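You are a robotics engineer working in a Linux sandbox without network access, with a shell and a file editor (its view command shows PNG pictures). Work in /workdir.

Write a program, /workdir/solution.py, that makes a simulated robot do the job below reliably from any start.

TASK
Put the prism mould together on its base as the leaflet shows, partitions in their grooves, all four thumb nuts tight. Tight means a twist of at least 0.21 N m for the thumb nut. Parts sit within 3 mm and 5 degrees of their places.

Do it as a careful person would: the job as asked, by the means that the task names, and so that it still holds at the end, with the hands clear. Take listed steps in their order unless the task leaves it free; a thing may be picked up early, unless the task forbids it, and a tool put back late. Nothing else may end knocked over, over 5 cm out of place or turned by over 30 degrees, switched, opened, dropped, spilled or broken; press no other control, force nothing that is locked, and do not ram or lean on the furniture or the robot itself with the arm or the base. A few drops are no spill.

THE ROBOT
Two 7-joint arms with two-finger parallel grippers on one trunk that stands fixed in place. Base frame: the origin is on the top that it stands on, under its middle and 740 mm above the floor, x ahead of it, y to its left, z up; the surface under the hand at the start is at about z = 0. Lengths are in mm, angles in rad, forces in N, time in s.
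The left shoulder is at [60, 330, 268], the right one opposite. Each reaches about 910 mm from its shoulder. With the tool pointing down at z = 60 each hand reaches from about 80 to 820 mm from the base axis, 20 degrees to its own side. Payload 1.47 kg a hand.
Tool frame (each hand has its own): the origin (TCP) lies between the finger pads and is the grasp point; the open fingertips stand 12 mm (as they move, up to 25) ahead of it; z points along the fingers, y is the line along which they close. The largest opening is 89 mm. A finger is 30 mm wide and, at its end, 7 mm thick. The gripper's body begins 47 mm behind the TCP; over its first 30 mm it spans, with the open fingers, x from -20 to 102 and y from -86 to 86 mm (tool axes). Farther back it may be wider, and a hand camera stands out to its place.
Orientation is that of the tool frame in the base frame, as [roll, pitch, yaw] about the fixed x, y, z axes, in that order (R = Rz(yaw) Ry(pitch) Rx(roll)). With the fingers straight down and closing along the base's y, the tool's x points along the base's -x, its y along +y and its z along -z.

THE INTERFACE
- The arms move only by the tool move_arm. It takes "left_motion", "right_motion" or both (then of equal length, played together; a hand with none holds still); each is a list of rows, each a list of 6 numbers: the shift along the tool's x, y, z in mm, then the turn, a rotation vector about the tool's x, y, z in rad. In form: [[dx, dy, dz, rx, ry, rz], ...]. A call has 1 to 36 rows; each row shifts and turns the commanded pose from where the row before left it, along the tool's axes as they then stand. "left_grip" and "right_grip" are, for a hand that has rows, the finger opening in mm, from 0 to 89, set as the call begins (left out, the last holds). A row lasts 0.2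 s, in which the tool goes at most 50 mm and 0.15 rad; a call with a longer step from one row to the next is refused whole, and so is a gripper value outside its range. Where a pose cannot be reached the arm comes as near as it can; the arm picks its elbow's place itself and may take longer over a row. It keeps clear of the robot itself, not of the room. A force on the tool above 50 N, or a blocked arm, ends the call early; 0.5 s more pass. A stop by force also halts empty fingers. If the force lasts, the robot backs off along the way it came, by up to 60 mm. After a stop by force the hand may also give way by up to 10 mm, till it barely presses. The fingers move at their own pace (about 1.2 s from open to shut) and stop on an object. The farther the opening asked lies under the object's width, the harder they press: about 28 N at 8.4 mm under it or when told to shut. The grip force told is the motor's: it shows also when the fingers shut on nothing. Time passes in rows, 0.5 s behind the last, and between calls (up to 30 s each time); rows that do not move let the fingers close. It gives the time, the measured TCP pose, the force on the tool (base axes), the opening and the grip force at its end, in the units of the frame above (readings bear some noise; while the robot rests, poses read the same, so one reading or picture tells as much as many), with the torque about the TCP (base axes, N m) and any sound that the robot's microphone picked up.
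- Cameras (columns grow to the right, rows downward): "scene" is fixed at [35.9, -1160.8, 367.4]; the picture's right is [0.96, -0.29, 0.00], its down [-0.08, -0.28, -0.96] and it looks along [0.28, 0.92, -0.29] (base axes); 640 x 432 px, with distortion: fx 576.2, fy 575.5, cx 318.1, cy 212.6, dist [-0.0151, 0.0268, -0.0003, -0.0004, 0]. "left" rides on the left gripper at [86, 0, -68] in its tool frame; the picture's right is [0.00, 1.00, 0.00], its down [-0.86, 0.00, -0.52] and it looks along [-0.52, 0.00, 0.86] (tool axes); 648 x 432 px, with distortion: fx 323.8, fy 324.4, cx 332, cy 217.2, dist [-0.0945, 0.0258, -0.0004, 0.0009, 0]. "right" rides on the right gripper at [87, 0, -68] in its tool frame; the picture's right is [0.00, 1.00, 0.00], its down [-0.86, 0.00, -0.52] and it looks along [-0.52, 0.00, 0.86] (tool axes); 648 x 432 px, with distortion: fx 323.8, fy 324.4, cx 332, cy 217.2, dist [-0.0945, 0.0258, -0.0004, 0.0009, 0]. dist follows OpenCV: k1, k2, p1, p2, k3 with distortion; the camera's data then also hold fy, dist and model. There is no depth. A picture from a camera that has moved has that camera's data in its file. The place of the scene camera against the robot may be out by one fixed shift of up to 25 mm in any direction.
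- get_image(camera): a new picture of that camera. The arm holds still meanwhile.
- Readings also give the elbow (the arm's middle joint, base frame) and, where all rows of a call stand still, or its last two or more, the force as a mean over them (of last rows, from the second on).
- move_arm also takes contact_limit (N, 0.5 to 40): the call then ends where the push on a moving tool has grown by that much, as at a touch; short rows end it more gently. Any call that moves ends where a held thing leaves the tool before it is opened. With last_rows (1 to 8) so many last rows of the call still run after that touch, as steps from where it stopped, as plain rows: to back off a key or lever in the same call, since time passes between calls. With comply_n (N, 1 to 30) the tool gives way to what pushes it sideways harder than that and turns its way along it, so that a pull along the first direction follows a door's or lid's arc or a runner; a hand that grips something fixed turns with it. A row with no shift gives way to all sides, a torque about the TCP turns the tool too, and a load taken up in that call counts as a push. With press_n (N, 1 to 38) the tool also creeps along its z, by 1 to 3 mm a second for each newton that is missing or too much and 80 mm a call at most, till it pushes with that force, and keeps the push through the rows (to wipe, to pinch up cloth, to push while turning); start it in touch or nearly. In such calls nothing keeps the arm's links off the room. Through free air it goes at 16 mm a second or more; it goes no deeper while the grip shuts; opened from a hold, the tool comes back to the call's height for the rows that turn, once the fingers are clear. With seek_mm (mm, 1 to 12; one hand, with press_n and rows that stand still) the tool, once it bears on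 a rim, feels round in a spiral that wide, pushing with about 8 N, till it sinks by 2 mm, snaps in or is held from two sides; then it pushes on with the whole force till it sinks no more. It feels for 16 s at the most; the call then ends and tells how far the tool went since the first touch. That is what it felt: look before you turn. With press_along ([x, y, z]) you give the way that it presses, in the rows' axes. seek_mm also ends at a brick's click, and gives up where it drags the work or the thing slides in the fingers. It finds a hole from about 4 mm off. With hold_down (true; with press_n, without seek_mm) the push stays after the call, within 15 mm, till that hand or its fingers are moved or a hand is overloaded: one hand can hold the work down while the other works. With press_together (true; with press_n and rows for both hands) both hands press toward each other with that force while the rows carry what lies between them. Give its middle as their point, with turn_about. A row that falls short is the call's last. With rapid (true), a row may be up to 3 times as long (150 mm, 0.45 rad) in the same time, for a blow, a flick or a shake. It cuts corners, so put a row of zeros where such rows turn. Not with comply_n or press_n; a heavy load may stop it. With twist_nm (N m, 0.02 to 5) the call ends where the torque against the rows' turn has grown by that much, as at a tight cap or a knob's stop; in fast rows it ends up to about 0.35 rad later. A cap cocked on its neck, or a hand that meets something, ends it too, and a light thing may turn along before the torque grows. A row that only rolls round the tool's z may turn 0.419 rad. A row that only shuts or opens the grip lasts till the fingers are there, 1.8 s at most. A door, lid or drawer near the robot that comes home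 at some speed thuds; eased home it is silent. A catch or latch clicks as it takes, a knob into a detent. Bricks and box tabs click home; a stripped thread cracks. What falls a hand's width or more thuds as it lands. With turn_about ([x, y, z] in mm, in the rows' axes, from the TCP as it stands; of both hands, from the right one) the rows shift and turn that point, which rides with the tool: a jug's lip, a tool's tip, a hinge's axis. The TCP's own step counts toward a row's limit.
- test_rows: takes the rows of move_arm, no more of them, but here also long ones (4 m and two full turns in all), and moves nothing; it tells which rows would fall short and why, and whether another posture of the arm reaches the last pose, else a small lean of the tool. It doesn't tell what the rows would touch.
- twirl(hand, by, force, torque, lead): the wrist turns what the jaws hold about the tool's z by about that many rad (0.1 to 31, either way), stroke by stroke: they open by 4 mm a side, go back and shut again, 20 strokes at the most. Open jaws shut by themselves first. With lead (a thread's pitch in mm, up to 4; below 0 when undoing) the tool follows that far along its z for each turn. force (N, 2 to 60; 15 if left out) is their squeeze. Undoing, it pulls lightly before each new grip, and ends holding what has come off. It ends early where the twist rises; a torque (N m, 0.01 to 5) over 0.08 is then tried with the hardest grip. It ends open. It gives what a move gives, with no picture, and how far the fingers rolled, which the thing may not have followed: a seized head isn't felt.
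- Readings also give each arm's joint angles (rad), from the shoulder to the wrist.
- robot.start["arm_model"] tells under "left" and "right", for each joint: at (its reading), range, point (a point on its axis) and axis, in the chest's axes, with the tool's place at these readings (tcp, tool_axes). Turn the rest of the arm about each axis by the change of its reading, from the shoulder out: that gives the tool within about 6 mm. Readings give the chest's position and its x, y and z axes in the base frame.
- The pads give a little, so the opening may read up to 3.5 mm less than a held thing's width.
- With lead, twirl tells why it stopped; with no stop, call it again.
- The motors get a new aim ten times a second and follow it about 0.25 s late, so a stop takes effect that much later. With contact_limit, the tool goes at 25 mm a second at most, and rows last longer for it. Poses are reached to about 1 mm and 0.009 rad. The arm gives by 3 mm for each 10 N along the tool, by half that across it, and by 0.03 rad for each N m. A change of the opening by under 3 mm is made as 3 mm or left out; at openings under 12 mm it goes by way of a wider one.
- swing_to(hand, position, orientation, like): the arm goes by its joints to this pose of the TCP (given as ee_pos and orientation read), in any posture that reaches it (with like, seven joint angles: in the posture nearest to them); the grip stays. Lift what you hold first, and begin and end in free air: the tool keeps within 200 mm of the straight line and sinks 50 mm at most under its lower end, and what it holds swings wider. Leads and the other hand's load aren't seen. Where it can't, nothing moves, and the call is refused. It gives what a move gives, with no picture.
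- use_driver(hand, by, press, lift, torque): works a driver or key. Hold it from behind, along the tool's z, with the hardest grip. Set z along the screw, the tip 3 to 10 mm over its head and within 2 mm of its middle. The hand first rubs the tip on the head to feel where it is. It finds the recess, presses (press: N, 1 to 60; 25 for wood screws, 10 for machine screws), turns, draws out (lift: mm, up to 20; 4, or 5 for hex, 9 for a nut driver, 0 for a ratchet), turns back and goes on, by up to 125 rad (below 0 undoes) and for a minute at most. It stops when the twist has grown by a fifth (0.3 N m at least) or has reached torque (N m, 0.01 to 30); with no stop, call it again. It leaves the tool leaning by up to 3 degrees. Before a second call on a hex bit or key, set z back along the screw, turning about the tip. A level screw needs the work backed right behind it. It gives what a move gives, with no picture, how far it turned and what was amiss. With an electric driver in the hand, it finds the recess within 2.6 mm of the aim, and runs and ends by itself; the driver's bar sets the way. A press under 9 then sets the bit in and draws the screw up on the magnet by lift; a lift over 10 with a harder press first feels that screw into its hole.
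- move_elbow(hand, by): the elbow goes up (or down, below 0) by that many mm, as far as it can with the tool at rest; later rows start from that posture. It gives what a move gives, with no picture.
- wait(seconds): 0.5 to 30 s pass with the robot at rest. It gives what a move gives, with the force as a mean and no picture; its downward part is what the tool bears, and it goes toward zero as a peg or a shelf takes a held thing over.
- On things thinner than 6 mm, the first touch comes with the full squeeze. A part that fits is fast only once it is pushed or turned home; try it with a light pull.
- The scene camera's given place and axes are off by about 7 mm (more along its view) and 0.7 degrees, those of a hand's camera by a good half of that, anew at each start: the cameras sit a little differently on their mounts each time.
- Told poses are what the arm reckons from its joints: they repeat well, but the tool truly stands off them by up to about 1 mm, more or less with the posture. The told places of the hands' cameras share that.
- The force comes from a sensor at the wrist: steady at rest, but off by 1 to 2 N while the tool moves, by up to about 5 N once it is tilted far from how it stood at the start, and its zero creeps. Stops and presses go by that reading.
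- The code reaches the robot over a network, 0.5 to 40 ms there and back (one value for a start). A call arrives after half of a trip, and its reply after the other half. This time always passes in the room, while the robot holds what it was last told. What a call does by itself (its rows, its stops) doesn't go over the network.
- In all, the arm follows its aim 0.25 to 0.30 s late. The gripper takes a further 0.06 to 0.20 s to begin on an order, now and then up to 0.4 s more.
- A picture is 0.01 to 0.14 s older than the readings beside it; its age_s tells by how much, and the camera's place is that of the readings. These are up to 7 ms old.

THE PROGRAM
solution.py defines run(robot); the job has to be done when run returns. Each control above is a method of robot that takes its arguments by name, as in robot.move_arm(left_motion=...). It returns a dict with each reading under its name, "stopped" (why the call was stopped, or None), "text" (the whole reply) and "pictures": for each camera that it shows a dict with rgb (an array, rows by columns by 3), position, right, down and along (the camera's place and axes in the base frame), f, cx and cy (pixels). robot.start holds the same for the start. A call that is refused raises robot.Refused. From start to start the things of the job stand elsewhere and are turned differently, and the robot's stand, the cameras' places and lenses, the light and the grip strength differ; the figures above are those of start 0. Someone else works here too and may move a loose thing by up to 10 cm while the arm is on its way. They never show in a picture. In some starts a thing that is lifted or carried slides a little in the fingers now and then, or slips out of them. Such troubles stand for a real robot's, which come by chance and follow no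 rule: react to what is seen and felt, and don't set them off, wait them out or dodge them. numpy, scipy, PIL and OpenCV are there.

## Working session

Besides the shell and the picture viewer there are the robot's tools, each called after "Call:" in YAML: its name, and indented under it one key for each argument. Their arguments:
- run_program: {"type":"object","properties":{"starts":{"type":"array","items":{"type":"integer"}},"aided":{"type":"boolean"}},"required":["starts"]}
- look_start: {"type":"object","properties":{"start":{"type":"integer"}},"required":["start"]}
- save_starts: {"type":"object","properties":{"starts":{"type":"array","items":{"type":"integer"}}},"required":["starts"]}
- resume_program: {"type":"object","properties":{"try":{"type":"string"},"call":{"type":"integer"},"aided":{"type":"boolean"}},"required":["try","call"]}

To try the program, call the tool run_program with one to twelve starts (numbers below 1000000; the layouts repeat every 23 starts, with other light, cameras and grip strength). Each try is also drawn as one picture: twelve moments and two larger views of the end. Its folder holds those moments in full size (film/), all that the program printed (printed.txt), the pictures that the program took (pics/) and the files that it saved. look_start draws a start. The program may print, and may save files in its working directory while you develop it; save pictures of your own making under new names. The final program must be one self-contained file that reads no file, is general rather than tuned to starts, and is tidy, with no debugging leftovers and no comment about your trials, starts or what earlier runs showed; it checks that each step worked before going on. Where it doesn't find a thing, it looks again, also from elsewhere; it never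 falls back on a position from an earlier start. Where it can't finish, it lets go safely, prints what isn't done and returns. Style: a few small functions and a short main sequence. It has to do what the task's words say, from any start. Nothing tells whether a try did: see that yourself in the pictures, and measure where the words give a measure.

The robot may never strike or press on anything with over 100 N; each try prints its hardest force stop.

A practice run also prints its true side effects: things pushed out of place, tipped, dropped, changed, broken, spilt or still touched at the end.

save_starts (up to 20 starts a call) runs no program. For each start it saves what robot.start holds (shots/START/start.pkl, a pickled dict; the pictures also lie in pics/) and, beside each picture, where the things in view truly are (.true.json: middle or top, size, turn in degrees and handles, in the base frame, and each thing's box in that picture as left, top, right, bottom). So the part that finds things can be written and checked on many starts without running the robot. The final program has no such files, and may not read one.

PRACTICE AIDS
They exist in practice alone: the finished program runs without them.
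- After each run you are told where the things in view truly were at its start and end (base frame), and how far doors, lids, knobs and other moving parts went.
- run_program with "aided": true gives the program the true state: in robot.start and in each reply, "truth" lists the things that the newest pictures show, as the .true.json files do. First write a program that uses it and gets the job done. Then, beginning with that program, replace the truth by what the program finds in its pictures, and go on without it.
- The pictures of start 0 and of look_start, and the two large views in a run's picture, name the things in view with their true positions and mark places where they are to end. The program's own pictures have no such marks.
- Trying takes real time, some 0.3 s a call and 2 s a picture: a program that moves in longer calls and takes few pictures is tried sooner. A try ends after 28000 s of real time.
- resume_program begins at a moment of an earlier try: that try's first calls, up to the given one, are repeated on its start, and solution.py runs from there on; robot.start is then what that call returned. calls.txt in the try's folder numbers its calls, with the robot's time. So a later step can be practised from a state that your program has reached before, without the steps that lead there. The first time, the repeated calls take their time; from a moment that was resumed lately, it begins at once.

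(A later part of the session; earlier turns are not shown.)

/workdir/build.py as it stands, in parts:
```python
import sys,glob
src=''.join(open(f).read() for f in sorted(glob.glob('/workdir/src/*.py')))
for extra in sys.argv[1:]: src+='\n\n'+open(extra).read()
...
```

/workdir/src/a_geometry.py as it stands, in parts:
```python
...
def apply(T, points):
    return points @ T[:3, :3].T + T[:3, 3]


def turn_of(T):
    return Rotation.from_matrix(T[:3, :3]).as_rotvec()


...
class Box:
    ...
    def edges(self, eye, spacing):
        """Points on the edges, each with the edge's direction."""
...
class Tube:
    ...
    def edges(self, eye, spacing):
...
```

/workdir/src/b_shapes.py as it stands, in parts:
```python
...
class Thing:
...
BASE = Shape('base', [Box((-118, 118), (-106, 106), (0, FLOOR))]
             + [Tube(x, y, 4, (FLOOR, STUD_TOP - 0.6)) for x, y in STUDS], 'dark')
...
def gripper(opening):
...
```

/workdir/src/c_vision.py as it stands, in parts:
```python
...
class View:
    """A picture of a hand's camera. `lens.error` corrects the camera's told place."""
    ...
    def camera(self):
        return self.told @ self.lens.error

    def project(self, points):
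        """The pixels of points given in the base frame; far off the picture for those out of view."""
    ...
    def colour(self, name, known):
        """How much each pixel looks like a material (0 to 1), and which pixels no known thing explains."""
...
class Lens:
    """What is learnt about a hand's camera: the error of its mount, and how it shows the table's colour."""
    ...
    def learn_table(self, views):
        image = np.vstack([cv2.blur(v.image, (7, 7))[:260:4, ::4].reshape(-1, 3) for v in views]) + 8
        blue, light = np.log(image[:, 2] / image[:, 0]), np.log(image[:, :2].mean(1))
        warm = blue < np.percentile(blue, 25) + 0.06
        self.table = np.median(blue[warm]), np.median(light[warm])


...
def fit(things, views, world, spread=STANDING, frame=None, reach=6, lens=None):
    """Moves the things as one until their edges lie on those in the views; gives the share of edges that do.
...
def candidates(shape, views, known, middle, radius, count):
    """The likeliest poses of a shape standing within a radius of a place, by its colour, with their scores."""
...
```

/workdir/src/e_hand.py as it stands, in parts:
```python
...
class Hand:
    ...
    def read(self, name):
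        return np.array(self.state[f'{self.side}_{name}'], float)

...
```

```bash
cd /workdir && cat src/a_geometry.py src/b_shapes.py
```

```text
"""Puts the prism mould together: end plates, partitions, hopper, sleeves and thumb nuts."""
import itertools

import cv2
import numpy as np
from scipy.sparse.csgraph import shortest_path
from scipy.spatial import cKDTree
from scipy.spatial.transform import Rotation

# ---------------------------------------------------------------- geometry (mm, rad)

inv, norm = np.linalg.inv, np.linalg.norm
X, Y, Z = np.eye(3)


def pose(place=(0, 0, 0), turn=(0, 0, 0)):
    """The 4 x 4 pose at a place, turned by a rotation vector."""
    T = np.eye(4)
    T[:3, :3] = Rotation.from_rotvec(turn).as_matrix()
    T[:3, 3] = place
    return T


def apply(T, points):
    return points @ T[:3, :3].T + T[:3, 3]


def turn_of(T):
    return Rotation.from_matrix(T[:3, :3]).as_rotvec()


def steps(a, b, spacing):
    """Points from a to b, both included, at most `spacing` apart."""
    return np.linspace(a, b, int(np.ceil(norm(np.subtract(b, a)) / spacing)) + 1)


class Box:
    def __init__(self, xs, ys, zs):
        self.lo, self.hi = np.sort([xs, ys, zs]).T.astype(float)

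    def distance(self, points):
        d = np.maximum(self.lo - points, points - self.hi)
        return norm(np.maximum(d, 0), axis=-1) + np.minimum(d.max(-1), 0)

    def crossed(self, points, rays):
        """Which of the stretches from the points along the rays pass through the solid."""
        rays = np.where(np.abs(rays) < 1e-9, 1e-9, rays)
        a, b = (self.lo - points) / rays, (self.hi - points) / rays
        return np.minimum(a, b).max(1).clip(0) < np.maximum(a, b).min(1).clip(None, 1)

    def edges(self, eye, spacing):
        """Points on the edges, each with the edge's direction."""
        for k, (i, j) in enumerate(((1, 2), (0, 2), (0, 1))):
            for a, b in itertools.product((self.lo, self.hi), repeat=2):
                n = max(1, round((self.hi[k] - self.lo[k]) / spacing))
                p = np.zeros((n, 3))
                p[:, k] = self.lo[k] + (self.hi[k] - self.lo[k]) * (np.arange(n) + 0.5) / n
                p[:, i], p[:, j] = a[i], b[j]
                yield np.c_[p, np.tile(np.eye(3)[k], (n, 1))]


class Tube:
    """An upright cylinder with a bore."""

    def __init__(self, x, y, radius, zs, bore=0.0):
        self.middle, self.radius, self.bore = np.array([x, y, 0.0]), radius, bore
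        self.lo, self.hi = np.array([x - radius, y - radius, zs[0]]), np.array([x + radius, y + radius, zs[1]])

    def distance(self, points):
        r, z = norm((points - self.middle)[..., :2], axis=-1), points[..., 2]
        d = np.stack([np.maximum(r - self.radius, self.bore - r), np.maximum(self.lo[2] - z, z - self.hi[2])], -1)
        return norm(np.maximum(d, 0), axis=-1) + np.minimum(d.max(-1), 0)

    def crossed(self, points, rays):
        rays = np.where(np.abs(rays) < 1e-9, 1e-9, rays)
        a, b = (self.lo[2] - points[:, 2]) / rays[:, 2], (self.hi[2] - points[:, 2]) / rays[:, 2]
        first, last = np.minimum(a, b).clip(0), np.maximum(a, b).clip(None, 1)
        p, d = (points - self.middle)[:, :2], rays[:, :2]
        nearest = np.clip(-(p * d).sum(1) / (d * d).sum(1), first, last)
        off = [norm(p + t[:, None] * d, axis=1) for t in (nearest, first, last)]
        return (first < last) & (off[0] < self.radius) & (np.maximum(off[1], off[2]) > self.bore + 0.05)

    def edges(self, eye, spacing):
        for r, z in itertools.product({self.radius, self.bore} - {0}, (self.lo[2], self.hi[2])):
            a = np.linspace(0, 2 * np.pi, max(12, int(9 * r / spacing)), endpoint=False)
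            yield np.c_[self.middle[:2] + r * np.c_[np.cos(a), np.sin(a)], z + 0 * a, -np.sin(a), np.cos(a), 0 * a]
        x, y, _ = eye - self.middle
        if np.hypot(x, y) > 2 * self.radius:
            z = steps(self.lo[2] + 1.5, self.hi[2] - 1.5, spacing)[:, None]
            for a in np.arctan2(y, x) + np.array([-1, 1]) * np.arccos(self.radius / np.hypot(x, y)):
                yield np.c_[self.middle + self.radius * np.array([np.cos(a), np.sin(a), 0]) + z * Z, 0 * z + Z]


def downward(heading, lean=0.0, place=(0, 0, 0)):
    """A tool pose with the fingers down and the camera looking along `heading`; `lean` raises the camera."""
    return pose(place, heading * Z) @ pose(turn=lean * Y) @ pose(turn=np.pi * Y)


def moved(T, shift):
    return pose(shift) @ T


def between(A, B, count):
    """`count` poses on the straight way from A to B, with B but without A."""
    turn = turn_of(inv(A) @ B)
    return [moved(A, s * (B - A)[:3, 3]) @ pose(turn=s * turn) for s in np.arange(1, count + 1) / count]


# ---------------------------------------------------------------- the parts

class Shape:
    """A kind of thing, made of solids. Its origin is the middle of its underside."""

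    def __init__(self, name, solids, colour=None, tops_only=True):
        self.name, self.solids, self.colour, self.tops_only = name, solids, colour, tops_only
        lo, hi = np.min([s.lo for s in solids], 0), np.max([s.hi for s in solids], 0)
        self.bounds, self.height = Box(*np.c_[lo, hi]), hi[2]
        self.cloud = np.vstack([e[:, :3] for s in solids for e in s.edges(1e4 * X, 8)])

    def distance(self, points):
        return np.min([s.distance(points) for s in self.solids], 0)

    def crossed(self, points, rays):
        hit = self.bounds.crossed(points, rays)
        if hit.any():
            hit[hit] = np.any([s.crossed(points[hit], rays[hit]) for s in self.solids], 0)
        return hit

    def edges(self, eye):
        """The edge points that show well in a picture, without the seams between solids."""
        found = []
        for solid in self.solids:
            e = np.vstack(list(solid.edges(eye, 2.5)))
            if self.tops_only:
                e = e[(e[:, 2] > solid.hi[2] - 0.01) | ((e[:, 5] > 0.5) & (solid.hi[2] - solid.lo[2] > 50))]
            for other in self.solids:
                if other is not solid:
                    e = e[other.distance(e[:, :3]) > 0.5]
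            found.append(e)
        return np.vstack(found)


class Thing:
    def __init__(self, shape, T):
        self.shape, self.pose = shape, T

    @property
    def place(self):
        return self.pose[:3, 3]


FLOOR, STUD_TOP = 12, 102
STUDS = [(96, 86), (-96, 86), (-96, -86), (96, -86)]
GROOVES = (-75, -25, 25, 75)
RIBS = np.reshape([-88] + [x + side for x in GROOVES for side in (-5.5, 5.5)] + [88], (-1, 2))

BASE = Shape('base', [Box((-118, 118), (-106, 106), (0, FLOOR))]
             + [Tube(x, y, 4, (FLOOR, STUD_TOP - 0.6)) for x, y in STUDS], 'dark')
PLATE = Shape('end plate', [Box((-88, 88), (-5.9, 2), (0, 40))] + [Box(xs, (2, 5.9), (0, 40)) for xs in RIBS]
              + [Tube(x, 0, 8.8, zs, bore) for x in (-96, 96) for zs, bore in (((0, 39), 4.5), ((39, 40), 5.5))],
              'steel')
PARTITION = Shape('partition', [Box((-82.9, 82.9), (-4.9, 4.9), (0, 40))], 'steel')
HOPPER = Shape('hopper', [Box((x - 3, x + 3), (-80, 80), (0, 25)) for x in GROOVES]
               + [Box((-78, 78), (80 * s, 85 * s), (0, 25)) for s in (-1, 1)]
               + [Box((-86, 86), (80 * s, 92 * s), (0, 6)) for s in (-1, 1)]
               + [Tube(x, y, 10.9, (0, 6), 4.6) for x, y in STUDS], 'yellow')
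SLEEVE = Shape('sleeve', [Tube(0, 0, 8.9, (0, 26), 4.4)], 'black', tops_only=False)
NUT = Shape('thumb nut', [Tube(0, 0, 13.7, (0, 16), 4.2)], 'brass', tops_only=False)
LEAFLET = Shape('leaflet', [Box((-215, 215), (y, 200), (0, 1.75 * y + 25)) for y in range(-5, 150, 12)], 'steel')
COLUMN = Shape('column', [Tube(0, 0, 64, (0, 14)), Tube(0, 0, 52, (14, 320))])
CAMERA = np.array([87, 0, -68])


def fingertip(opening):
    """How far the fingertips stand ahead of the TCP; their links swing forward as they close."""
    return np.sqrt(55 ** 2 - (opening / 2 - 9) ** 2) - 30.5


def gripper(opening):
    tip, half = fingertip(opening), opening / 2
    solids = [Box((-43, 43), (-60, 60), (-160, -65)), Box((60, 108), (-26, 26), (-110, -51)),
              Box((30, 95), (-15, 15), (-160, -80))]
    for s in (-1, 1):
        solids += [Box((-15, 15), (s * half, s * (half + 7)), (tip - 17, tip)),
                   Box((-15, 15), (s * half, s * (half + 13)), (tip - 50, tip - 17)),
                   Box((-16, 16), (s * (half + 2), s * (half + 26)), (tip - 62, tip - 42)),
                   Box((-20, 20), (s * (half + 5), s * (half + 45)), (tip - 95, tip - 57))]
    return Shape('gripper', solids)
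```

```bash
cd /workdir && cat src/c_vision.py src/d_arm.py
```

```text
# ---------------------------------------------------------------- seeing

def pixels(image, uv):
    uv = uv.astype(np.float32)
    return cv2.remap(image, uv[..., 0], uv[..., 1], cv2.INTER_LINEAR)


class View:
    """A picture of a hand's camera. `lens.error` corrects the camera's told place."""

    def __init__(self, picture, lens, fingers):
        self.data, self.lens, self.fingers = picture, lens, fingers
        axes = np.array([picture['right'], picture['down'], picture['along']]).T
        self.told = pose(picture['position'], Rotation.from_matrix(axes).as_rotvec())
        self.image = cv2.GaussianBlur(picture['rgb'].astype(np.float32), (0, 0), 0.6)
        self.grain = np.median(norm(self.image[2:] - self.image[:-2], axis=2)) / 2

    @property
    def camera(self):
        return self.told @ self.lens.error

    def project(self, points):
        """The pixels of points given in the base frame; far off the picture for those out of view."""
        p = apply(inv(self.camera), points)
        k1, k2, p1, p2, k3 = self.data['dist']
        x, y = np.clip(np.moveaxis(p[..., :2] / np.maximum(p[..., 2:], 1e-3), -1, 0), -1.6, 1.6)
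        r = x * x + y * y
        bend = 1 + r * (k1 + r * (k2 + r * k3))
        return np.stack([self.data['f'] * (x * bend + 2 * p1 * x * y + p2 * (r + 2 * x * x)) + self.data['cx'],
                         self.data['fy'] * (y * bend + 2 * p2 * x * y + p1 * (r + 2 * y * y)) + self.data['cy']], -1)

    def edges(self, thing, world):
        """The edge points of a thing (its own frame) that this view should show."""
        eye = self.camera[:3, 3]
        e = thing.shape.edges(apply(inv(thing.pose), eye))
        uv = self.project(apply(thing.pose, e[:, :3]))
        e = e[((uv > 5) & (uv < np.array(self.image.shape[1::-1]) - 6)).all(1)]
        for other in [self.fingers, thing] + [t for t in world if t is not thing]:
            p = apply(inv(other.pose) @ thing.pose, e[:, :3])
            rays = apply(inv(other.pose), eye) - p
            e = e[~other.shape.crossed(p + 0.4 * rays / norm(rays, axis=1)[:, None], rays)]
        return e

    def trace(self, points, directions, reach):
        """Looks across each expected edge for the real one: the normals, offsets (px) and weights."""
        uv = self.project(points)
        along = self.project(points + 0.1 * directions) - uv
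        along /= norm(along, axis=1)[:, None] + 1e-12
        normal = along[:, ::-1] * (1, -1)
        offsets = np.arange(-reach - 1, reach + 1.1, 0.5)
        line = uv[:, None] + offsets[:, None] * normal[:, None]
        profile = sum(pixels(self.image, line + k * along[:, None]) for k in (-1, 0, 1)) / 3
        slope = norm(profile[:, 2:] - profile[:, :-2], axis=2)
        before, peak, after = slope[:, :-2], slope[:, 1:-1], slope[:, 2:]
        strength = np.clip(peak - 2 * self.grain - 1, 0, None) * (peak > before) * (peak >= after)
        merit = strength / (strength + 15) * np.exp(-0.5 * (offsets[2:-2] / reach) ** 2)
        best = np.arange(len(uv)), merit.argmax(1)
        bend = np.minimum(before - 2 * peak + after, -1e-6)[best]
        offset = offsets[2:-2][best[1]] + np.clip(0.25 * (before - after)[best] / bend, -0.3, 0.3)
        return normal, offset, strength[best] / (strength[best] + 8)

    def colour(self, name, known):
        """How much each pixel looks like a material (0 to 1), and which pixels no known thing explains."""
        image = cv2.GaussianBlur(self.image, (0, 0), 0.7) + 8
        blue = np.log(image[..., 2] / image[..., 0])
        light = np.log(image[..., :2].mean(2))
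        free = np.ones(blue.shape, np.float32)
        for thing in [self.fingers] + list(known):
            for solid in thing.shape.solids:
                uv = self.project(apply(thing.pose, np.vstack(list(solid.edges(1e4 * X, 15)))[:, :3]))
                cv2.fillConvexPoly(free, cv2.convexHull(uv.round().astype(np.int32)), 0)
        blue, light = blue - self.lens.table[0], light - self.lens.table[1]
        cue = {'steel': (blue - 0.06) / 0.16, 'yellow': (-blue - 0.15) / 0.25,
               'brass': np.maximum((-blue - 0.12) / 0.2, (light - 0.3) / 0.2),
               'dark': np.minimum((-light - 0.25) / 0.25, (blue - 0.02) / 0.1),
               'black': (-light - 0.55) / 0.35}[name]
        return cue.clip(0, 1) * free, free


class Lens:
    """What is learnt about a hand's camera: the error of its mount, and how it shows the table's colour."""

    def __init__(self):
        self.error, self.table, self.calibrated = np.eye(4), None, False

    def learn_table(self, views):
        image = np.vstack([cv2.blur(v.image, (7, 7))[:260:4, ::4].reshape(-1, 3) for v in views]) + 8
        blue, light = np.log(image[:, 2] / image[:, 0]), np.log(image[:, :2].mean(1))
        warm = blue < np.percentile(blue, 25) + 0.06
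        self.table = np.median(blue[warm]), np.median(light[warm])


STANDING = (6, 6, 0.4, 0.002, 0.002, 0.08)


def fit(things, views, world, spread=STANDING, frame=None, reach=6, lens=None):
    """Moves the things as one until their edges lie on those in the views; gives the share of edges that do.

    `spread` is how far they may be off (shift, turn) in `frame`. With `lens`, its error is fitted too.
    """
    frame = things[0].pose if frame is None else frame
    spread = np.r_[spread, [4] * 3, [0.012] * 3] if lens else np.array(spread, float)
    total, share = np.zeros(len(spread)), 0.0
    schedule = [r for r in (reach, reach, 0.7 * reach, 0.5 * reach, 0.3 * reach) if r > 2.5] + [2.5, 2, 1.5, 1.5]
    for count, reach in enumerate(schedule):
        if count in (0, len(schedule) - 3):
            marks = [(view, thing, view.edges(thing, world)) for view in views for thing in things]
            marks = [mark for mark in marks if len(mark[2])]
            if sum(len(mark[2]) for mark in marks) < 12:
                return 0.0
        rows, offsets, weights = [], [], []
        for view, thing, edges in marks:
            points = apply(thing.pose, edges[:, :3])
            normal, offset, weight = view.trace(points, edges[:, 3:] @ thing.pose[:3, :3].T, reach)
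            uv = view.project(points)
            gain = np.stack([((view.project(points + 0.01 * d) - uv) * normal).sum(1) / 0.01 for d in (X, Y, Z)], 1)
            columns = []
            for sign, F in ((1, frame), (-1, view.camera))[:len(spread) // 6]:
                g = sign * gain @ F[:3, :3]
                columns += [g, np.cross(apply(inv(F), points), g)]
            rows.append(np.hstack(columns) * spread), offsets.append(offset), weights.append(weight)
        J, offset, weight = np.vstack(rows), np.concatenate(offsets), np.concatenate(weights)
        change = np.zeros(len(spread))
        for _ in range(5):
            w = weight / (1 + ((offset - J @ change) / (0.3 * reach)) ** 2)
            change = np.linalg.solve((J.T * w) @ J + np.eye(len(spread)), (J.T * w) @ offset - total)
        share = np.mean((np.abs(offset - J @ change) < 1) * np.minimum(1, 3 * weight))
        total, change = total + change, change * spread
        for thing in things:
            thing.pose = frame @ pose(change[:3], change[3:6]) @ inv(frame) @ thing.pose
        if lens:
            lens.error = lens.error @ pose(change[6:9], change[9:])
    return share


def pattern(shape, cell):
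    """Points (x, y, z, weight) on a shape's top, weighted up, and just around it, weighted down."""
    lo, hi = shape.bounds.lo - 30, shape.bounds.hi + 30
    x, y = (a.ravel() for a in np.meshgrid(np.arange(lo[0], hi[0], cell / 2), np.arange(lo[1], hi[1], cell / 2)))
    if shape is LEAFLET:
        points = np.c_[x, y, np.round(y / 50) * 50 * np.sqrt(3) + 5]
        level = (np.abs(y - np.round(y / 50) * 50) < 5) & (y > -10) & (y < 125)
        inside = level & (np.abs(x) < 205) & (y > 0)
        around = (level & (np.abs(x) > 215)) | ((y < -5) & (y > -24))
    else:
        z = FLOOR if shape is BASE else shape.height
        points = np.c_[x, y, z + 0 * x]
        gap = shape.distance(points - 0.3 * Z)
        inside, around = gap < 0, (gap > 0.5 * cell) & (gap < 3 * cell)
        if shape is SLEEVE:
            around = (gap > 8) & (gap < 16)
    return np.vstack([np.c_[points[m], np.full(m.sum(), sign / m.sum())] for m, sign in ((inside, 1), (around, -1))])


def candidates(shape, views, known, middle, radius, count):
    """The likeliest poses of a shape standing within a radius of a place, by its colour, with their scores."""
    cell = {BASE: 4, LEAFLET: 8}.get(shape, 2)
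    template = pattern(shape, cell)
    half = int(norm(template[:, :2], axis=1).max() / cell) + 2
    axis = np.arange(-radius // cell - half, radius // cell + half + 1) * cell
    grid = np.stack(np.meshgrid(middle[0] + axis, middle[1] + axis, [0.0]), -1)[:, :, 0]
    colours = [np.dstack(view.colour(shape.colour, known)) for view in views]
    maps = {}
    for z in np.unique(template[:, 2]):
        seen = sum(pixels(colour, view.project(grid + z * Z)) for view, colour in zip(views, colours))
        maps[z] = seen[..., 0] / np.maximum(seen[..., 1], 1)
    yaws = [0.0] if shape in (SLEEVE, NUT) else np.arange(0, (1 + (shape is LEAFLET)) * np.pi, 1.7 / half)
    best, best_yaw = np.full(grid.shape[:2], -1.0), np.zeros(grid.shape[:2])
    for yaw in yaws:
        score = 0
        for z, image in maps.items():
            level = template[template[:, 2] == z]
            kernel = np.zeros((2 * half + 1,) * 2, np.float32)
            index = np.round(apply(pose(turn=yaw * Z), level[:, :3])[:, 1::-1] / cell).astype(int) + half
            np.add.at(kernel, tuple(index.T), level[:, 3])
            score = score + cv2.filter2D(image, -1, kernel, borderType=cv2.BORDER_CONSTANT)
        best_yaw[score > best], best = yaw, np.maximum(best, score)
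    best[norm((grid - middle)[..., :2], axis=-1) > radius] = -1
    found = []
    while len(found) < count and best.max() > 0.25:
        peak = np.unravel_index(best.argmax(), best.shape)
        found.append((best[peak], pose(grid[peak], best_yaw[peak] * Z)))
        best[shape.bounds.distance(apply(inv(found[-1][1]), grid)) < 7] = -1
    return found


# ---------------------------------------------------------------- the arm's kinematics

def segment_distance(points, a, b):
    along = np.clip(((points - a) * (b - a)).sum(-1) / ((b - a) ** 2).sum(-1), 0, 1)
    return norm(points - a - along[..., None] * (b - a), axis=-1)


class Arm:
    """The joints of one arm; every method takes many postures (rows of joint angles) at once."""

    def __init__(self, start, side):
        model, chest = start['arm_model'][side], np.eye(4)
        chest[:3, :3], chest[:3, 3] = np.transpose(start['chest axes']), start['chest position']
        self.zero, (self.low, self.high) = np.array(model['at']), np.transpose(model['range'])
        self.points = apply(chest, np.array(model['point']))
        self.axes = np.array(model['axis']) @ chest[:3, :3].T
        self.axes /= norm(self.axes, axis=1)[:, None]
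        self.tool = chest @ pose(model['tcp'], Rotation.from_matrix(np.transpose(model['tool_axes'])).as_rotvec())
        self.shoulder, self.foot = self.points[1], self.points[1] * (1, 1, 0)

    def forward(self, q):
        """The tool's poses, and a point on each joint's axis with that axis."""
        T, points, axes = np.tile(np.eye(4), (len(q), 1, 1)), [], []
        for point, axis, angle in zip(self.points, self.axes, (q - self.zero).T):
            points.append(T[:, :3, :3] @ point + T[:, :3, 3]), axes.append(T[:, :3, :3] @ axis)
            joint = np.tile(np.eye(4), (len(q), 1, 1))
            joint[:, :3, :3] = Rotation.from_rotvec(angle[:, None] * axis).as_matrix()
            joint[:, :3, 3] = point - joint[:, :3, :3] @ point
            T = T @ joint
        return T @ self.tool, np.stack(points, 1), np.stack(axes, 1)

    def solve(self, q, goals, rounds):
        """Brings the tool to the goals by the least joint motion, as the robot does; tells where that worked."""
        for _ in range(rounds):
            T, points, axes = self.forward(q)
            J = np.concatenate([np.cross(axes, T[:, None, :3, 3] - points) / 300, axes], 2)
            turn = Rotation.from_matrix(goals[:, :3, :3] @ T[:, :3, :3].transpose(0, 2, 1)).as_rotvec()
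            error = np.c_[(goals - T)[:, :3, 3] / 300, turn]
            change = (J @ np.linalg.solve(J.transpose(0, 2, 1) @ J + 1e-4 * np.eye(6), error[..., None]))[..., 0]
            q = q + change / np.maximum(1, 2 * np.abs(change).max(1))[:, None]
        return q, norm(error, axis=1) < 0.004

    def postures(self, goals, seeds):
        """Many postures with the elbow up for each goal: the postures, and the goal that each belongs to."""
        which = np.repeat(np.arange(len(goals)), seeds)
        q = np.random.default_rng(len(which)).uniform(self.low, self.high, (len(which), 7))
        q[:, 1], q[:, 3] = 0.4 * q[:, 1], 1.2 + 0.5 * q[:, 3]
        q, reached = self.solve(q, np.array(goals)[which], 24)
        middle = (self.low + self.high) / 2
        q = (q - middle + np.pi) % (2 * np.pi) + middle - np.pi
        good = reached & (self.slack(q) > 0.05) & (self.forward(q)[1][:, 3, 2] > self.shoulder[2] + 40)
        return q[good], which[good]

    def slack(self, q):
        return np.minimum(q - self.low, self.high - q).min(1)

    def clearance(self, q, opening, load, tall):
        """How far the arm keeps from its own links, the trunk's post and the tall things' points."""
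        T, points, axes = self.forward(q)
        balls = [(0, 0, z, 49) for z in (-250, -210, -170)] + [(92, 0, -75, 25), (-45, 0, -115, 16)]
        for s in (-1, 1):
            balls += [(0, 15 * s, -125, 53), (0, 15 * s, -85, 53), (0, s * opening / 2, 5, 24),
                      (0, s * (opening / 2 + 20), -45, 24)]
        balls = np.array(balls + [(*p, 10) for p in load])
        forearm = np.stack([points[:, 3] + s * (points[:, 5] - points[:, 3]) for s in (1, 0.8, 0.55, 0.3, 0)], 1)
        centres = np.concatenate([balls[:, :3] @ T[:, :3, :3].transpose(0, 2, 1) + T[:, None, :3, 3], forearm], 1)
        radii = np.r_[balls[:, 3], 50, 60, 60, 70, 80]
        side, upper, neck = axes[:, 1:2], axes[:, 2:3], 0.45 * self.foot + 0.55 * self.shoulder
        links = [(self.foot, neck, 61), (neck, self.shoulder - 11 * side, 58),
                 (self.shoulder - 11 * side, self.shoulder + 57 * side, 58),
                 (self.shoulder + 57 * side, self.shoulder + 29 * side + 150 * upper, 50)]
        gaps = [(segment_distance(centres, a, b) - radii - r)[:, :-4].min(1) for a, b, r in links]
        gaps.append((norm(centres[..., :2], axis=-1) - radii - 65).min(1))
        if len(tall):
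            arm = np.concatenate([centres[:, :3], forearm], 1)
            gaps.append(tall_distance(arm, tall).min(1) - 85)
        return np.min(gaps, 0)


def tall_distance(points, tall):
    return cKDTree(tall).query(points, distance_upper_bound=200)[0]
```

```bash
cd /workdir && cat src/e_hand.py src/f_job.py dev/hooks.py dev/run_survey.py
```

```text
# ---------------------------------------------------------------- moving a hand

class Trouble(Exception):
    """A step didn't work."""


STILL = [0.0] * 6
TRAVEL_HEIGHT = 210


class Hand:
    """One arm with its gripper and camera. `world` lists the things known, `state` holds the newest readings."""

    def __init__(self, robot, side, state, world):
        self.robot, self.side, self.state, self.world = robot, side, state, world
        self.arm, self.lens = Arm(robot.start, side), Lens()
        self.held, self.hold = None, None

    def read(self, name):
        return np.array(self.state[f'{self.side}_{name}'], float)

    @property
    def tool(self):
        return pose(self.read('ee_pos'), Rotation.from_euler('xyz', self.read('orientation')).as_rotvec())

    @property
    def opening(self):
        return float(self.read('gripper_width'))

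    def call(self, control, **arguments):
        reply = getattr(self.robot, control)(**arguments)
        self.state.update(reply)
        if self.held:
            self.held.pose = self.tool @ self.hold
        return reply

    def play(self, rows, grip=None, **options):
        if grip is not None:
            options[f'{self.side}_grip'] = float(grip)
        return self.call('move_arm', **{f'{self.side}_motion': np.array(rows, float).tolist()}, **options)

    def rows(self, goals, step=35):
        rows, here = [], self.tool
        for goal in goals:
            count = int(max(norm((goal - here)[:3, 3]) / step, norm(turn_of(inv(here) @ goal)) / 0.13)) + 1
            for there in between(here, goal, count):
                rows.append(np.r_[(inv(here) @ there)[:3, 3], turn_of(inv(here) @ there)])
                here = there
        return rows

    def move(self, *goals, grip=None):
        """Goes straight through the goals, in free air."""
        reply = self.play(self.rows(goals) + [STILL], grip)
        if reply['stopped'] or norm((self.tool - goals[-1])[:3, 3]) > 6:
            raise Trouble(f"the {self.side} hand didn't get there ({reply['stopped']})")

    def feel(self, goal, limit, step=5):
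        """Goes slowly toward the goal; tells whether a touch ended the way."""
        return bool(self.play(self.rows([goal], step), contact_limit=limit)['stopped'])

    def grip(self, opening):
        self.play([STILL], np.clip(opening, 0, 89))

    def look(self):
        picture = self.robot.get_image(camera=self.side)['pictures'][self.side]
        return View(picture, self.lens, Thing(gripper(self.opening), self.tool))

    def points(self, *without):
        return np.vstack([apply(t.pose, t.shape.cloud) for t in self.world if t not in without + (self.held,)])

    def room(self, poses, opening, load=None, without=None):
        """The least gap that the gripper, and a load (shape, pose in the hand), leave to the table and things."""
        cloud, least = self.points(without), 60.0
        bodies = [(gripper(opening), np.eye(4))] + ([load] if load else [])
        for T, (shape, hold) in itertools.product(poses, bodies):
            near = apply(inv(T @ hold), cloud)
            near = near[shape.bounds.distance(near) < least]
            least = min(least, shape.distance(near).min(initial=60), 6 * apply(T @ hold, shape.cloud)[:, 2].min())
        return least

    def clearance(self, q, opening, load):
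        corners = list(itertools.product(*np.c_[load[0].bounds.lo, load[0].bounds.hi])) if load else []
        tall = [apply(t.pose, t.shape.cloud) for t in self.world if t.shape is LEAFLET]
        return self.arm.clearance(q, opening, apply(load[1], np.array(corners)) if load else [],
                                  np.vstack(tall) if tall else [])

    @property
    def load(self):
        return (self.held.shape, self.hold) if self.held else None

    def plan(self, routes, opening, loads=None, start=None, seeds=60):
        """Postures from which the arm can follow routes (lists of poses): (cost, route's number, posture)."""
        q, which = self.arm.postures([route[-1] for route in routes], seeds)
        dense = np.array([[route[-1]] + [T for a, b in zip(route[::-1], route[-2::-1]) for T in between(a, b, 4)]
                          for route in routes])
        gap, slack = np.full(len(q), 40.0), np.full(len(q), 0.45)
        for goals in dense[which].transpose(1, 0, 2, 3):
            q, reached = self.arm.solve(q, goals, 4)
            slack = np.minimum(slack, np.where(reached, self.arm.slack(q), -1))
            for k in np.unique(which) if loads else [None]:
                mine = (which == k) | (k is None)
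                gap[mine] = np.minimum(gap[mine], self.clearance(q[mine], opening, loads and loads[k]))
        way = np.abs(q - (self.read('joint angles') if start is None else start))
        low_elbow = np.maximum(0, 500 - self.arm.forward(q)[1][:, 3, 2])
        cost = 25 / (gap.clip(0) + 5) + 0.25 / slack.clip(0.01) + way @ (0.3, 0.2, 0.2, 0.1, 0.4, 0.3, 0.1) + low_elbow / 80
        return sorted(((c, k, p) for c, k, p, g, s in zip(cost, which, q, gap, slack) if g > 2 and s > 0.07),
                      key=lambda option: option[0])

    def clear_swing(self, a, b, floor):
        """Whether the joints can go evenly from one posture to another, with the tool near the straight line."""
        q = steps(a, b + 1e-9, 0.12)
        T = self.arm.forward(q)[0]
        place = T[:, :3, 3]
        return (place[:, 2].min() > max(floor, min(place[0, 2], place[-1, 2]) - 42)
                and segment_distance(place, place[0], place[-1]).max() < 170
                and T[:, 2, 2].max() < (-0.55 if self.held else 0)
                and self.clearance(q, self.opening, self.load)[1:].min() > 0
                and self.room(T[1:-1], self.opening, self.load) > 18)

    def swing(self, goal, floor=0):
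        """Takes the arm to a posture: directly, or by way of postures higher up. Tells whether it got there."""
        nodes, blocked = np.array([self.read('joint angles'), goal]), set()
        clear, here = set(), 0
        for attempt in range(400):
            length = np.abs(nodes[:, None] - nodes).max(2) + 0.3 * norm(nodes[:, None] - nodes, axis=2) + 0.5
            for leg in blocked:
                length[leg] = length[leg[::-1]] = 0
            after = shortest_path(length, indices=1, return_predecessors=True)[1]
            way = [here]
            while after[way[-1]] >= 0:
                way.append(after[way[-1]])
            if way[-1] != 1:
                if len(nodes) > 2:
                    return False
                nodes = np.vstack([nodes, self.waypoints(nodes)])
                continue
            for leg in zip(way, way[1:]):
                if leg not in clear and not self.clear_swing(*nodes[list(leg)], floor):
                    blocked.add(leg)
                    break
                clear.add(leg)
            else:
                if not self.swing_directly(nodes[way[1]]):
                    blocked.add((here, way[1]))
                elif way[1] == 1:
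                    return True
                else:
                    here = way[1]
        return False

    def waypoints(self, ends):
        """Free postures high above the way between two postures."""
        rng = np.random.default_rng(0)
        q = ends[0] + rng.uniform(-0.15, 1.15, (300, 1)) * (ends[1] - ends[0]) + rng.normal(0, 0.3, (300, 7))
        goals = self.arm.forward(q)[0]
        goals[:, 2, 3] = np.maximum(goals[:, 2, 3], rng.uniform(260, 420, len(q)))
        for T in goals:
            T[:3, :3] = pose(turn=rng.uniform(0, 1) * np.cross(T[:3, 2], -Z))[:3, :3] @ T[:3, :3]
        q, reached = self.arm.solve(q, goals, 8)
        return q[reached & (self.arm.slack(q) > 0.1) & (self.clearance(q, self.opening, self.load) > 25)][:50]

    def swing_directly(self, q):
        T = self.arm.forward(q[None])[0][0]
        try:
            reply = self.call('swing_to', hand=self.side, position=T[:3, 3].tolist(), like=q.tolist(),
                              orientation=Rotation.from_matrix(T[:3, :3]).as_euler('xyz').tolist())
        except self.robot.Refused:
            return False
        if reply['stopped']:
            raise Trouble(f"the {self.side} arm was stopped on its way ({reply['stopped']})")
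        return True

    def enter(self, routes, options, floor=0):
        """Swings to the start of the best route that the robot agrees it can follow; gives its number."""
        tried = []
        for _, k, q in options:
            if len(tried) < 6 and all(np.abs(q - old).max() > 0.35 for old in tried):
                tried.append(q)
                if self.swing(q, floor) and (len(routes[k]) == 1 or self.can_follow(routes[k][1:])):
                    return k
        raise Trouble(f'the {self.side} arm finds no way there')

    def can_follow(self, goals):
        rows = np.array(self.rows(goals)).tolist()
        return 'fall short' not in self.robot.test_rows(**{f'{self.side}_motion': rows})['text']

    def above(self, T):
        """Where a way down to a pose begins: at travel height, and not close to the arm's own column."""
        out = (T[:3, 3] - self.arm.foot) * (1, 1, 0)
        return moved(T, max(20, TRAVEL_HEIGHT - T[2, 3]) * Z + out * max(0, 235 / norm(out) - 1))

    def look_at(self, spot, distance, headings=None, leans=(0.35, 0.0, -0.3), floor=0):
        """Takes a picture of a spot from the handiest side; None where it is out of reach."""
        ray, routes, price = np.array([-0.39, 0, 0.92]), [], []
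        headings = np.arange(0, 6.2, np.pi / 4) if headings is None else headings
        for lean, heading in itertools.product(leans, headings):
            T = downward(heading, lean)
            T = moved(T, spot - T[:3, :3] @ (CAMERA + distance * ray))
            if self.room([T], 89) > 30:
                routes.append([T]), price.append(5 * abs(lean - leans[0]))
        options = sorted(((c + price[k], k, q) for c, k, q in self.plan(routes, 89, seeds=30)),
                         key=lambda option: option[0]) if routes else []
        try:
            self.enter(routes, options, floor)
        except Trouble:
            return None
        self.play([STILL])
        return self.look()

    def park(self):
        """Lifts the hand and takes it aside, away from the other arm."""
        self.move(moved(self.tool, max(5, 360 - self.tool[2, 3]) * Z))
        aside = self.arm.foot + (190, np.sign(self.arm.foot[1]) * 260, 400)
        routes = [[downward(heading, 0, aside)] for heading in np.arange(0, 6.2, np.pi / 4)]
        self.enter(routes, self.plan(routes, 89, seeds=30), floor=300)


# ---------------------------------------------------------------- the job

class Job:
    def __init__(self, robot):
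        state, self.world = dict(robot.start), []
        self.hands = [Hand(robot, side, state, self.world) for side in ('left', 'right')]
        self.world += [Thing(COLUMN, pose(hand.arm.foot)) for hand in self.hands] + [Thing(COLUMN, pose())]
        self.hand, self.base, self.mould = None, None, []

    def use(self, hand):
        """Makes this hand the working one, with the other out of its way."""
        if hand is not self.hand:
            if self.hand or norm(hand.tool[:3, 3] - hand.arm.foot) > 0:
                next(other for other in self.hands if other is not hand).park()
            hand.move(moved(hand.tool, max(5, 340 - hand.tool[2, 3]) * Z), grip=89)
            self.hand = hand
        return hand

    def find_base(self):
        """Looks over the table from high up, first between the hands, until the base and the leaflet are seen."""
        first = sum(hand.tool[:3, 3] for hand in self.hands) / 2 * (1, 1, 0)
        spots = [np.array([x, y, 0.0]) for x in (300, 600) for y in (-600, -300, 0, 300, 600)]
        for spot in [first] + sorted(spots, key=lambda s: norm(s - first)):
            hand = self.use(min(self.hands, key=lambda h: norm(h.arm.foot - spot)))
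            view = hand.look_at(spot, 470, floor=300)
            if view is None:
                continue
            hand.lens.learn_table([view])
            for score, T in candidates(BASE, [view], self.world, spot, 400, 2):
                base = Thing(BASE, T)
                if score > 0.6 and fit([base], [view], self.world, (8, 8, 4, 0.01, 0.01, 0.05), reach=8) > 0.5:
                    self.base = base
                    self.world.append(base), self.mould.append(base)
                    return
        raise Trouble('the base was not found')

    def survey(self):
        """Pictures of the table around the base."""
        spots = [apply(self.base.pose, np.array([x, y, 0])) for x, y in
                 ((0, 90), (0, -90), (-280, -110), (-280, 110), (280, 110), (280, -110))]
        views = [self.hand.look_at(spot, 440, floor=300) for spot in spots]
        return [view for view in views if view]

    def calibrate(self):
        hand = self.hand
        first = np.arctan2(hand.tool[1, 0], hand.tool[0, 0]) + np.pi
        views = [hand.look_at(self.base.place, 330, first + turn + np.array([0, -0.3, 0.3]), leans)
                 for turn, leans in ((0, (0.6, 0.3)), (1.57, (0.1, 0.4)), (3.14, (0.5, 0.2)), (4.71, (0.1, 0.4)))]
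        return [view for view in views if view]
import pickle as _pk, time as _tm, zlib as _zl
np.set_printoptions(suppress=True, linewidth=200, precision=2)
VIEWS=[]
_look=Hand.look
def look2(self):
    v=_look(self); v.no=len(VIEWS)
    VIEWS.append(dict(pic=v.data,side=self.side,tool=self.tool,opening=self.opening,error=self.lens.error.copy(),table=self.lens.table,clock=self.state['clock'],
        world=[(t.shape.name,t.pose.copy()) for t in self.world],held=self.held and self.world.index(self.held)))
    return v
Hand.look=look2
_sd=Hand.swing_directly
def sd2(self,q):
    c=self.state['clock']; q0=self.read('joint angles'); ok=_sd(self,q)
    print('   swing',self.side,'ok' if ok else 'REFUSED',q,self.tool[:3,3].round(),'dev %.2f'%np.abs(self.read('joint angles')-q).max(),'dq %.2f t %.1f'%(np.abs(q-q0).max(),self.state['clock']-c)); return ok
Hand.swing_directly=sd2
def dump(**extra):
    _pk.dump(dict(views=VIEWS,**extra),open('views.pkl','wb'))
def run(robot):
    job=Job(robot); t=_tm.time(); marks={}
    try:
        job.find_base(); print('base',job.base.place,turn_of(job.base.pose),_tm.time()-t)
        job.use(min(job.hands,key=lambda h:norm(h.arm.foot-job.base.place)))
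        marks['survey']=[v.no for v in job.survey()]; print(_tm.time()-t)
        for sy in (1,-1):
            T=job.base.pose@pose(turn=(sy<0)*np.pi*Z)@pose((0,170,0))
            if norm(T[:2,3]-job.hand.arm.foot[:2])>norm(job.base.place[:2]-job.hand.arm.foot[:2]): job.world.append(Thing(LEAFLET,T))
        marks['calib']=[v.no for v in job.calibrate()]; print(_tm.time()-t,marks)
    finally: dump(marks=marks,base=job.base and job.base.pose)
```

Call:
run_program:
  starts: [0,13]

```text
start 0: the program crashed; ended at 61 s after 47 calls; force stops 0; side effects: none; picture: runs/009_start0/film.png
truly, at the start (base frame, mm): grooved end plate middle [171.0, -157.0, 20.0], turned -88.0 degrees; grooved end plate middle [244.0, -36.0, 20.0], turned 82.0 degrees; mould partition middle [380.0, 31.0, 20.0], turned -94.0 degrees; mould partition middle [425.0, -41.0, 20.0], turned -85.0 degrees; mould partition middle [373.0, -86.0, 20.0], turned -96.0 degrees; mould partition middle [383.0, -137.0, 20.0], turned -95.0 degrees; filling hopper middle [338.0, -582.0, 13.0], turned -88.0 degrees; spacer sleeve middle [469.0, -567.0, 13.0], turned -101.0 degrees; spacer sleeve middle [550.0, -549.0, 13.0], turned -77.0 degrees; spacer sleeve middle [499.0, -618.0, 13.0], turned -89.0 degrees; spacer sleeve middle [511.0, -559.0, 13.0], turned -96.0 degrees; thumb nut middle [86.0, -440.0, 8.0], turned -81.0 degrees; thumb nut middle [178.0, -566.0, 8.0], turned -58.0 degrees; thumb nut middle [182.0, -489.0, 8.0], turned -69.0 degrees; thumb nut middle [85.0, -597.0, 8.0], turned -112.0 degrees; leaflet middle [579.0, -300.0, 133.0], turned -90.0 degrees
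truly, at the end (base frame, mm): grooved end plate middle [171.0, -157.0, 20.0], turned -88.0 degrees; grooved end plate middle [244.0, -36.0, 20.0], turned 82.0 degrees; mould partition middle [380.0, 31.0, 20.0], turned -94.0 degrees; mould partition middle [425.0, -41.0, 20.0], turned -85.0 degrees; mould partition middle [373.0, -86.0, 20.0], turned -96.0 degrees; mould partition middle [383.0, -137.0, 20.0], turned -95.0 degrees; filling hopper middle [338.0, -582.0, 13.0], turned -88.0 degrees; spacer sleeve middle [469.0, -567.0, 13.0], turned -101.0 degrees; spacer sleeve middle [550.0, -549.0, 13.0], turned -77.0 degrees; spacer sleeve middle [499.0, -618.0, 13.0], turned -89.0 degrees; spacer sleeve middle [511.0, -559.0, 13.0], turned -96.0 degrees; thumb nut middle [86.0, -440.0, 8.0], turned -81.0 degrees; thumb nut middle [178.0, -566.0, 8.0], turned -58.0 degrees; thumb nut middle [182.0, -489.0, 8.0], turned -69.0 degrees; thumb nut middle [85.0, -597.0, 8.0], turned -112.0 degrees; tie bolt middle [480.0, 343.0, 98.0], turned -90.0 degrees
   swing left ok [-0.6  -0.51 -0.23  2.01 -0.11  1.63 -2.38] [249. 590. 400.] dev 0.04 dq 1.06 t 2.1
   swing right ok [-0.11 -0.61  0.17  2.14 -0.15  1.85  2.35] [ 289. -349.  376.] dev 0.02 dq 1.40 t 2.4
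   swing right ok [-0.15 -0.46  0.37  2.01 -0.04  1.86  2.51] [ 325. -276.  375.] dev 0.01 dq 0.20 t 1.6
   swing right ok [-0.15 -0.08 -0.46  1.68 -0.24  1.82  2.51] [ 335. -599.  376.] dev 0.04 dq 0.84 t 2.9
   swing right ok [ 0.42  0.33 -0.2   1.23 -0.28  1.67  1.79] [ 600. -264.  375.] dev 0.02 dq 0.72 t 2.1
   swing right ok [-0.25 -0.57 -0.46  2.   -0.24  1.67  1.69] [ 250. -590.  400.] dev 0.04 dq 0.91 t 2.0
   swing left ok [-0.64 -0.16  0.58  1.7   0.1   1.55 -2.28] [500. 326. 397.] dev 0.07 dq 0.84 t 2.5
   swing left ok [-0.53  0.31  1.5   1.55 -0.01  1.77 -2.15] [335.   1. 375.] dev 0.00 dq 0.98 t 2.6
   swing left ok [-0.65 -0.16  0.71  1.91 -0.08  1.91 -2.36] [363. 328. 322.] dev 0.06 dq 0.78 t 1.9
   swing left ok [-0.6  -0.51 -0.23  2.01 -0.11  1.63 -2.38] [251. 590. 400.] dev 0.04 dq 0.88 t 2.5
   swing right ok [-0.02  0.33 -0.34  1.28 -0.22  1.43  1.25] [ 599. -566.  377.] dev 0.01 dq 0.91 t 2.6
   swing right ok [-0.25 -0.57 -0.46  2.   -0.24  1.67  1.69] [ 251. -590.  400.] dev 0.03 dq 0.91 t 2.6
   swing left ok [-0.17  0.2   0.76  1.55 -0.07  1.1  -0.21] [576.  24. 375.] dev 0.05 dq 2.16 t 3.4
   swing left ok [-0.17 -0.76  0.45  2.2  -0.04  1.7   1.73] [300. 266. 376.] dev 0.01 dq 1.94 t 3.4
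   swing left ok [ 0.06  0.34  0.29  1.22 -0.43  1.71  1.88] [601. 265. 375.] dev 0.03 dq 1.10 t 2.4
   swing left ok [-0.24 -0.35 -0.22  1.98 -0.41  1.63  1.92] [324. 576. 376.] dev 0.03 dq 0.76 t 2.2
   swing left ok [ 0.19  0.37 -0.63  1.29 -0.11  1.42  1.19] [600. 565. 376.] dev 0.01 dq 0.72 t 2.0
Traceback (most recent call last):
  File "solution.py", line 750, in run
    job.find_base(); print('base',job.base.place,turn_of(job.base.pose),_tm.time()-t)
    ~~~~~~~~~~~~~^^
  File "solution.py", line 711, in find_base
    raise Trouble('the base was not found')
<run_path>.Trouble: the base was not found

start 13: the program crashed; ended at 52 s after 39 calls; force stops 0; side effects: none; picture: runs/009_start13/film.png
truly, at the start (base frame, mm): grooved end plate middle [725.0, 323.0, 20.0], turned 160.0 degrees; grooved end plate middle [774.0, 214.0, 20.0], turned -17.0 degrees; mould partition middle [868.0, -5.0, 20.0], turned 162.0 degrees; mould partition middle [810.0, 49.0, 20.0], turned -178.0 degrees; mould partition middle [681.0, 49.0, 20.0], turned -179.0 degrees; mould partition middle [713.0, 19.0, 20.0], turned -178.0 degrees; filling hopper middle [255.0, 61.0, 13.0], turned 179.0 degrees; spacer sleeve middle [291.0, -69.0, 13.0], turned -178.0 degrees; spacer sleeve middle [254.0, -130.0, 13.0], turned 175.0 degrees; spacer sleeve middle [249.0, -172.0, 13.0], turned -149.0 degrees; spacer sleeve middle [248.0, -77.0, 13.0], turned 180.0 degrees; thumb nut middle [486.0, 242.0, 8.0], turned -174.0 degrees; thumb nut middle [400.0, 323.0, 8.0], turned 163.0 degrees; thumb nut middle [308.0, 196.0, 8.0], turned -154.0 degrees; thumb nut middle [188.0, 285.0, 8.0], turned 150.0 degrees; leaflet middle [553.0, -170.0, 133.0], turned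 -177.0 degrees
truly, at the end (base frame, mm): grooved end plate middle [725.0, 323.0, 20.0], turned 160.0 degrees; grooved end plate middle [774.0, 214.0, 20.0], turned -17.0 degrees; mould partition middle [868.0, -5.0, 20.0], turned 162.0 degrees; mould partition middle [810.0, 49.0, 20.0], turned -178.0 degrees; mould partition middle [681.0, 49.0, 20.0], turned -179.0 degrees; mould partition middle [713.0, 19.0, 20.0], turned -178.0 degrees; filling hopper middle [255.0, 61.0, 13.0], turned 179.0 degrees; spacer sleeve middle [291.0, -69.0, 13.0], turned -178.0 degrees; spacer sleeve middle [254.0, -130.0, 13.0], turned 175.0 degrees; spacer sleeve middle [249.0, -172.0, 13.0], turned -149.0 degrees; spacer sleeve middle [248.0, -77.0, 13.0], turned 180.0 degrees; thumb nut middle [486.0, 242.0, 8.0], turned -174.0 degrees; thumb nut middle [400.0, 323.0, 8.0], turned 163.0 degrees; thumb nut middle [308.0, 196.0, 8.0], turned -154.0 degrees; thumb nut middle [188.0, 285.0, 8.0], turned 150.0 degrees; long basalt piece middle [244.0, -600.0, 26.0], turned 0.0 degrees
   swing right ok [-0.92 -0.49 -0.01  2.01 -0.01  1.62 -2.5 ] [ 250. -590.  400.] dev 0.06 dq 1.35 t 3.1
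   swing left ok [-0.74 -0.67  1.02  1.92  0.26  1.41  0.99] [431. 128. 375.] dev 0.02 dq 1.84 t 3.0
   swing left ok [-0.85 -0.27  0.8   1.92  0.23  1.06 -0.11] [565. 301. 375.] dev 0.07 dq 1.12 t 2.7
   swing left ok [-0.17  0.2   0.76  1.55 -0.07  1.1  -0.21] [576.  24. 375.] dev 0.02 dq 0.61 t 2.3
   swing left ok [-0.17 -0.76  0.45  2.2  -0.04  1.7   1.73] [300. 266. 376.] dev 0.01 dq 1.94 t 3.5
   swing left ok [ 0.62 -0.48  0.44  2.11 -0.1   1.3   1.05] [265.   0. 376.] dev 0.02 dq 0.81 t 2.3
   swing left ok [ 0.25  0.08 -0.68  1.66 -0.09  1.1   0.39] [576. 574. 375.] dev 0.14 dq 1.13 t 3.4
   swing left ok [-0.15 -0.08 -0.46  1.68 -0.24  1.82  2.51] [334. 600. 376.] dev 0.13 dq 2.11 t 3.7
   swing left ok [-0.26 -0.57 -0.45  2.   -0.24  1.66  2.47] [250. 590. 400.] dev 0.03 dq 0.49 t 1.4
   swing right ok [-0.96  0.45  1.11  1.32 -0.05  1.57 -1.48] [ 600. -334.  376.] dev 0.03 dq 1.17 t 2.2
   swing right ok [-0.37 -0.48  0.13  2.05  0.25  1.87 -2.57] [ 324. -325.  376.] dev 0.05 dq 1.08 t 2.7
   swing right ok [-0.72  0.39  0.08  1.16  0.31  1.54 -1.43] [ 575. -625.  375.] dev 0.01 dq 1.13 t 2.6
   swing right ok [-1.19 -0.3   0.02  1.94  0.33  1.63 -1.95] [ 277. -625.  375.] dev 0.06 dq 0.78 t 3.0
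Traceback (most recent call last):
  File "solution.py", line 750, in run
    job.find_base(); print('base',job.base.place,turn_of(job.base.pose),_tm.time()-t)
    ~~~~~~~~~~~~~^^
  File "solution.py", line 711, in find_base
    raise Trouble('the base was not found')
<run_path>.Trouble: the base was not found
```

```bash
cd /workdir && cat > dev/off.py <<'EOF'
"""offline helpers: exec the src files and rebuild views"""
import glob,pickle,json,sys,time
exec(''.join(open(f).read() for f in sorted(glob.glob('/workdir/src/*.py'))))
np.set_printoptions(suppress=True, linewidth=200, precision=2)
SH={s.name:s for s in globals().values() if isinstance(s,Shape)}
def load(d):
    D=pickle.load(open(f'/workdir/runs/{d}/views.pkl','rb')); lens={'left':Lens(),'right':Lens()}; V=[]
    for r in D['views']:
        v=View(r['pic'],lens[r['side']],Thing(gripper(r['opening']),r['tool'])); v.rec=r; v.side=r['side']; V.append(v)
    return D,V
def draw(view,things,world=None,scale=1,box=None,col=(255,0,0)):
    im=view.data['rgb'].copy()
    x0,y0=(0,0) if box is None else box[:2]
    if box is not None: im=im[box[1]:box[3],box[0]:box[2]]
    im=cv2.resize(im,None,fx=scale,fy=scale,interpolation=cv2.INTER_CUBIC)
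    for t in things:
        e=view.edges(t,things if world is None else world)
        if len(e)==0: continue
        uv=(view.project(apply(t.pose,e[:,:3]))-(x0,y0)+0.5)*scale-0.5
        for p in uv: cv2.circle(im,tuple(np.round(p*16).astype(int)),10,col,-1,cv2.LINE_AA,4)
    return im
def save(name,ims,cols=2):
    if not isinstance(ims,list): ims=[ims]
    ims=[np.dstack([(i*255).clip(0,255)]*3).astype(np.uint8) if i.ndim==2 else i for i in ims]
    h=max(i.shape[0] for i in ims); w=max(i.shape[1] for i in ims); cols=min(cols,len(ims)); rows=-(-len(ims)//cols)
    M=np.zeros((h*rows,w*cols,3),np.uint8)
    for k,i in enumerate(ims): M[k//cols*h:k//cols*h+i.shape[0],k%cols*w:k%cols*w+i.shape[1]]=i
    cv2.imwrite('/workdir/v/'+name+'.png',M[...,::-1])
EOF
cat > t9.py <<'EOF'
exec(open('dev/off.py').read())
ims=[]
for d in ['009_start0','009_start13']:
    D,V=load(d); v=V[0]; v.lens.learn_table([v]); print(v.lens.table)
    c,free=v.colour('dark',[]); 
    spot=v.camera[:3,3]-v.camera[:3,2]*v.camera[2,3]/v.camera[2,2]
    C=candidates(BASE,[v],[],spot,400,2)
    things=[]
    for s,T in C:
        b=Thing(BASE,T); sh=fit([b],[v],[],(8,8,4,.01,.01,.05),reach=8); print(s,T[:3,3],turn_of(T),sh,b.place,turn_of(b.pose)); things.append(b)
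    ims+=[draw(v,things),c]
save('a',ims)
EOF
python3 t9.py
```

```text
(np.float32(-0.29432666), np.float32(4.9872046))
(np.float32(-0.2486067), np.float32(5.087282))
```

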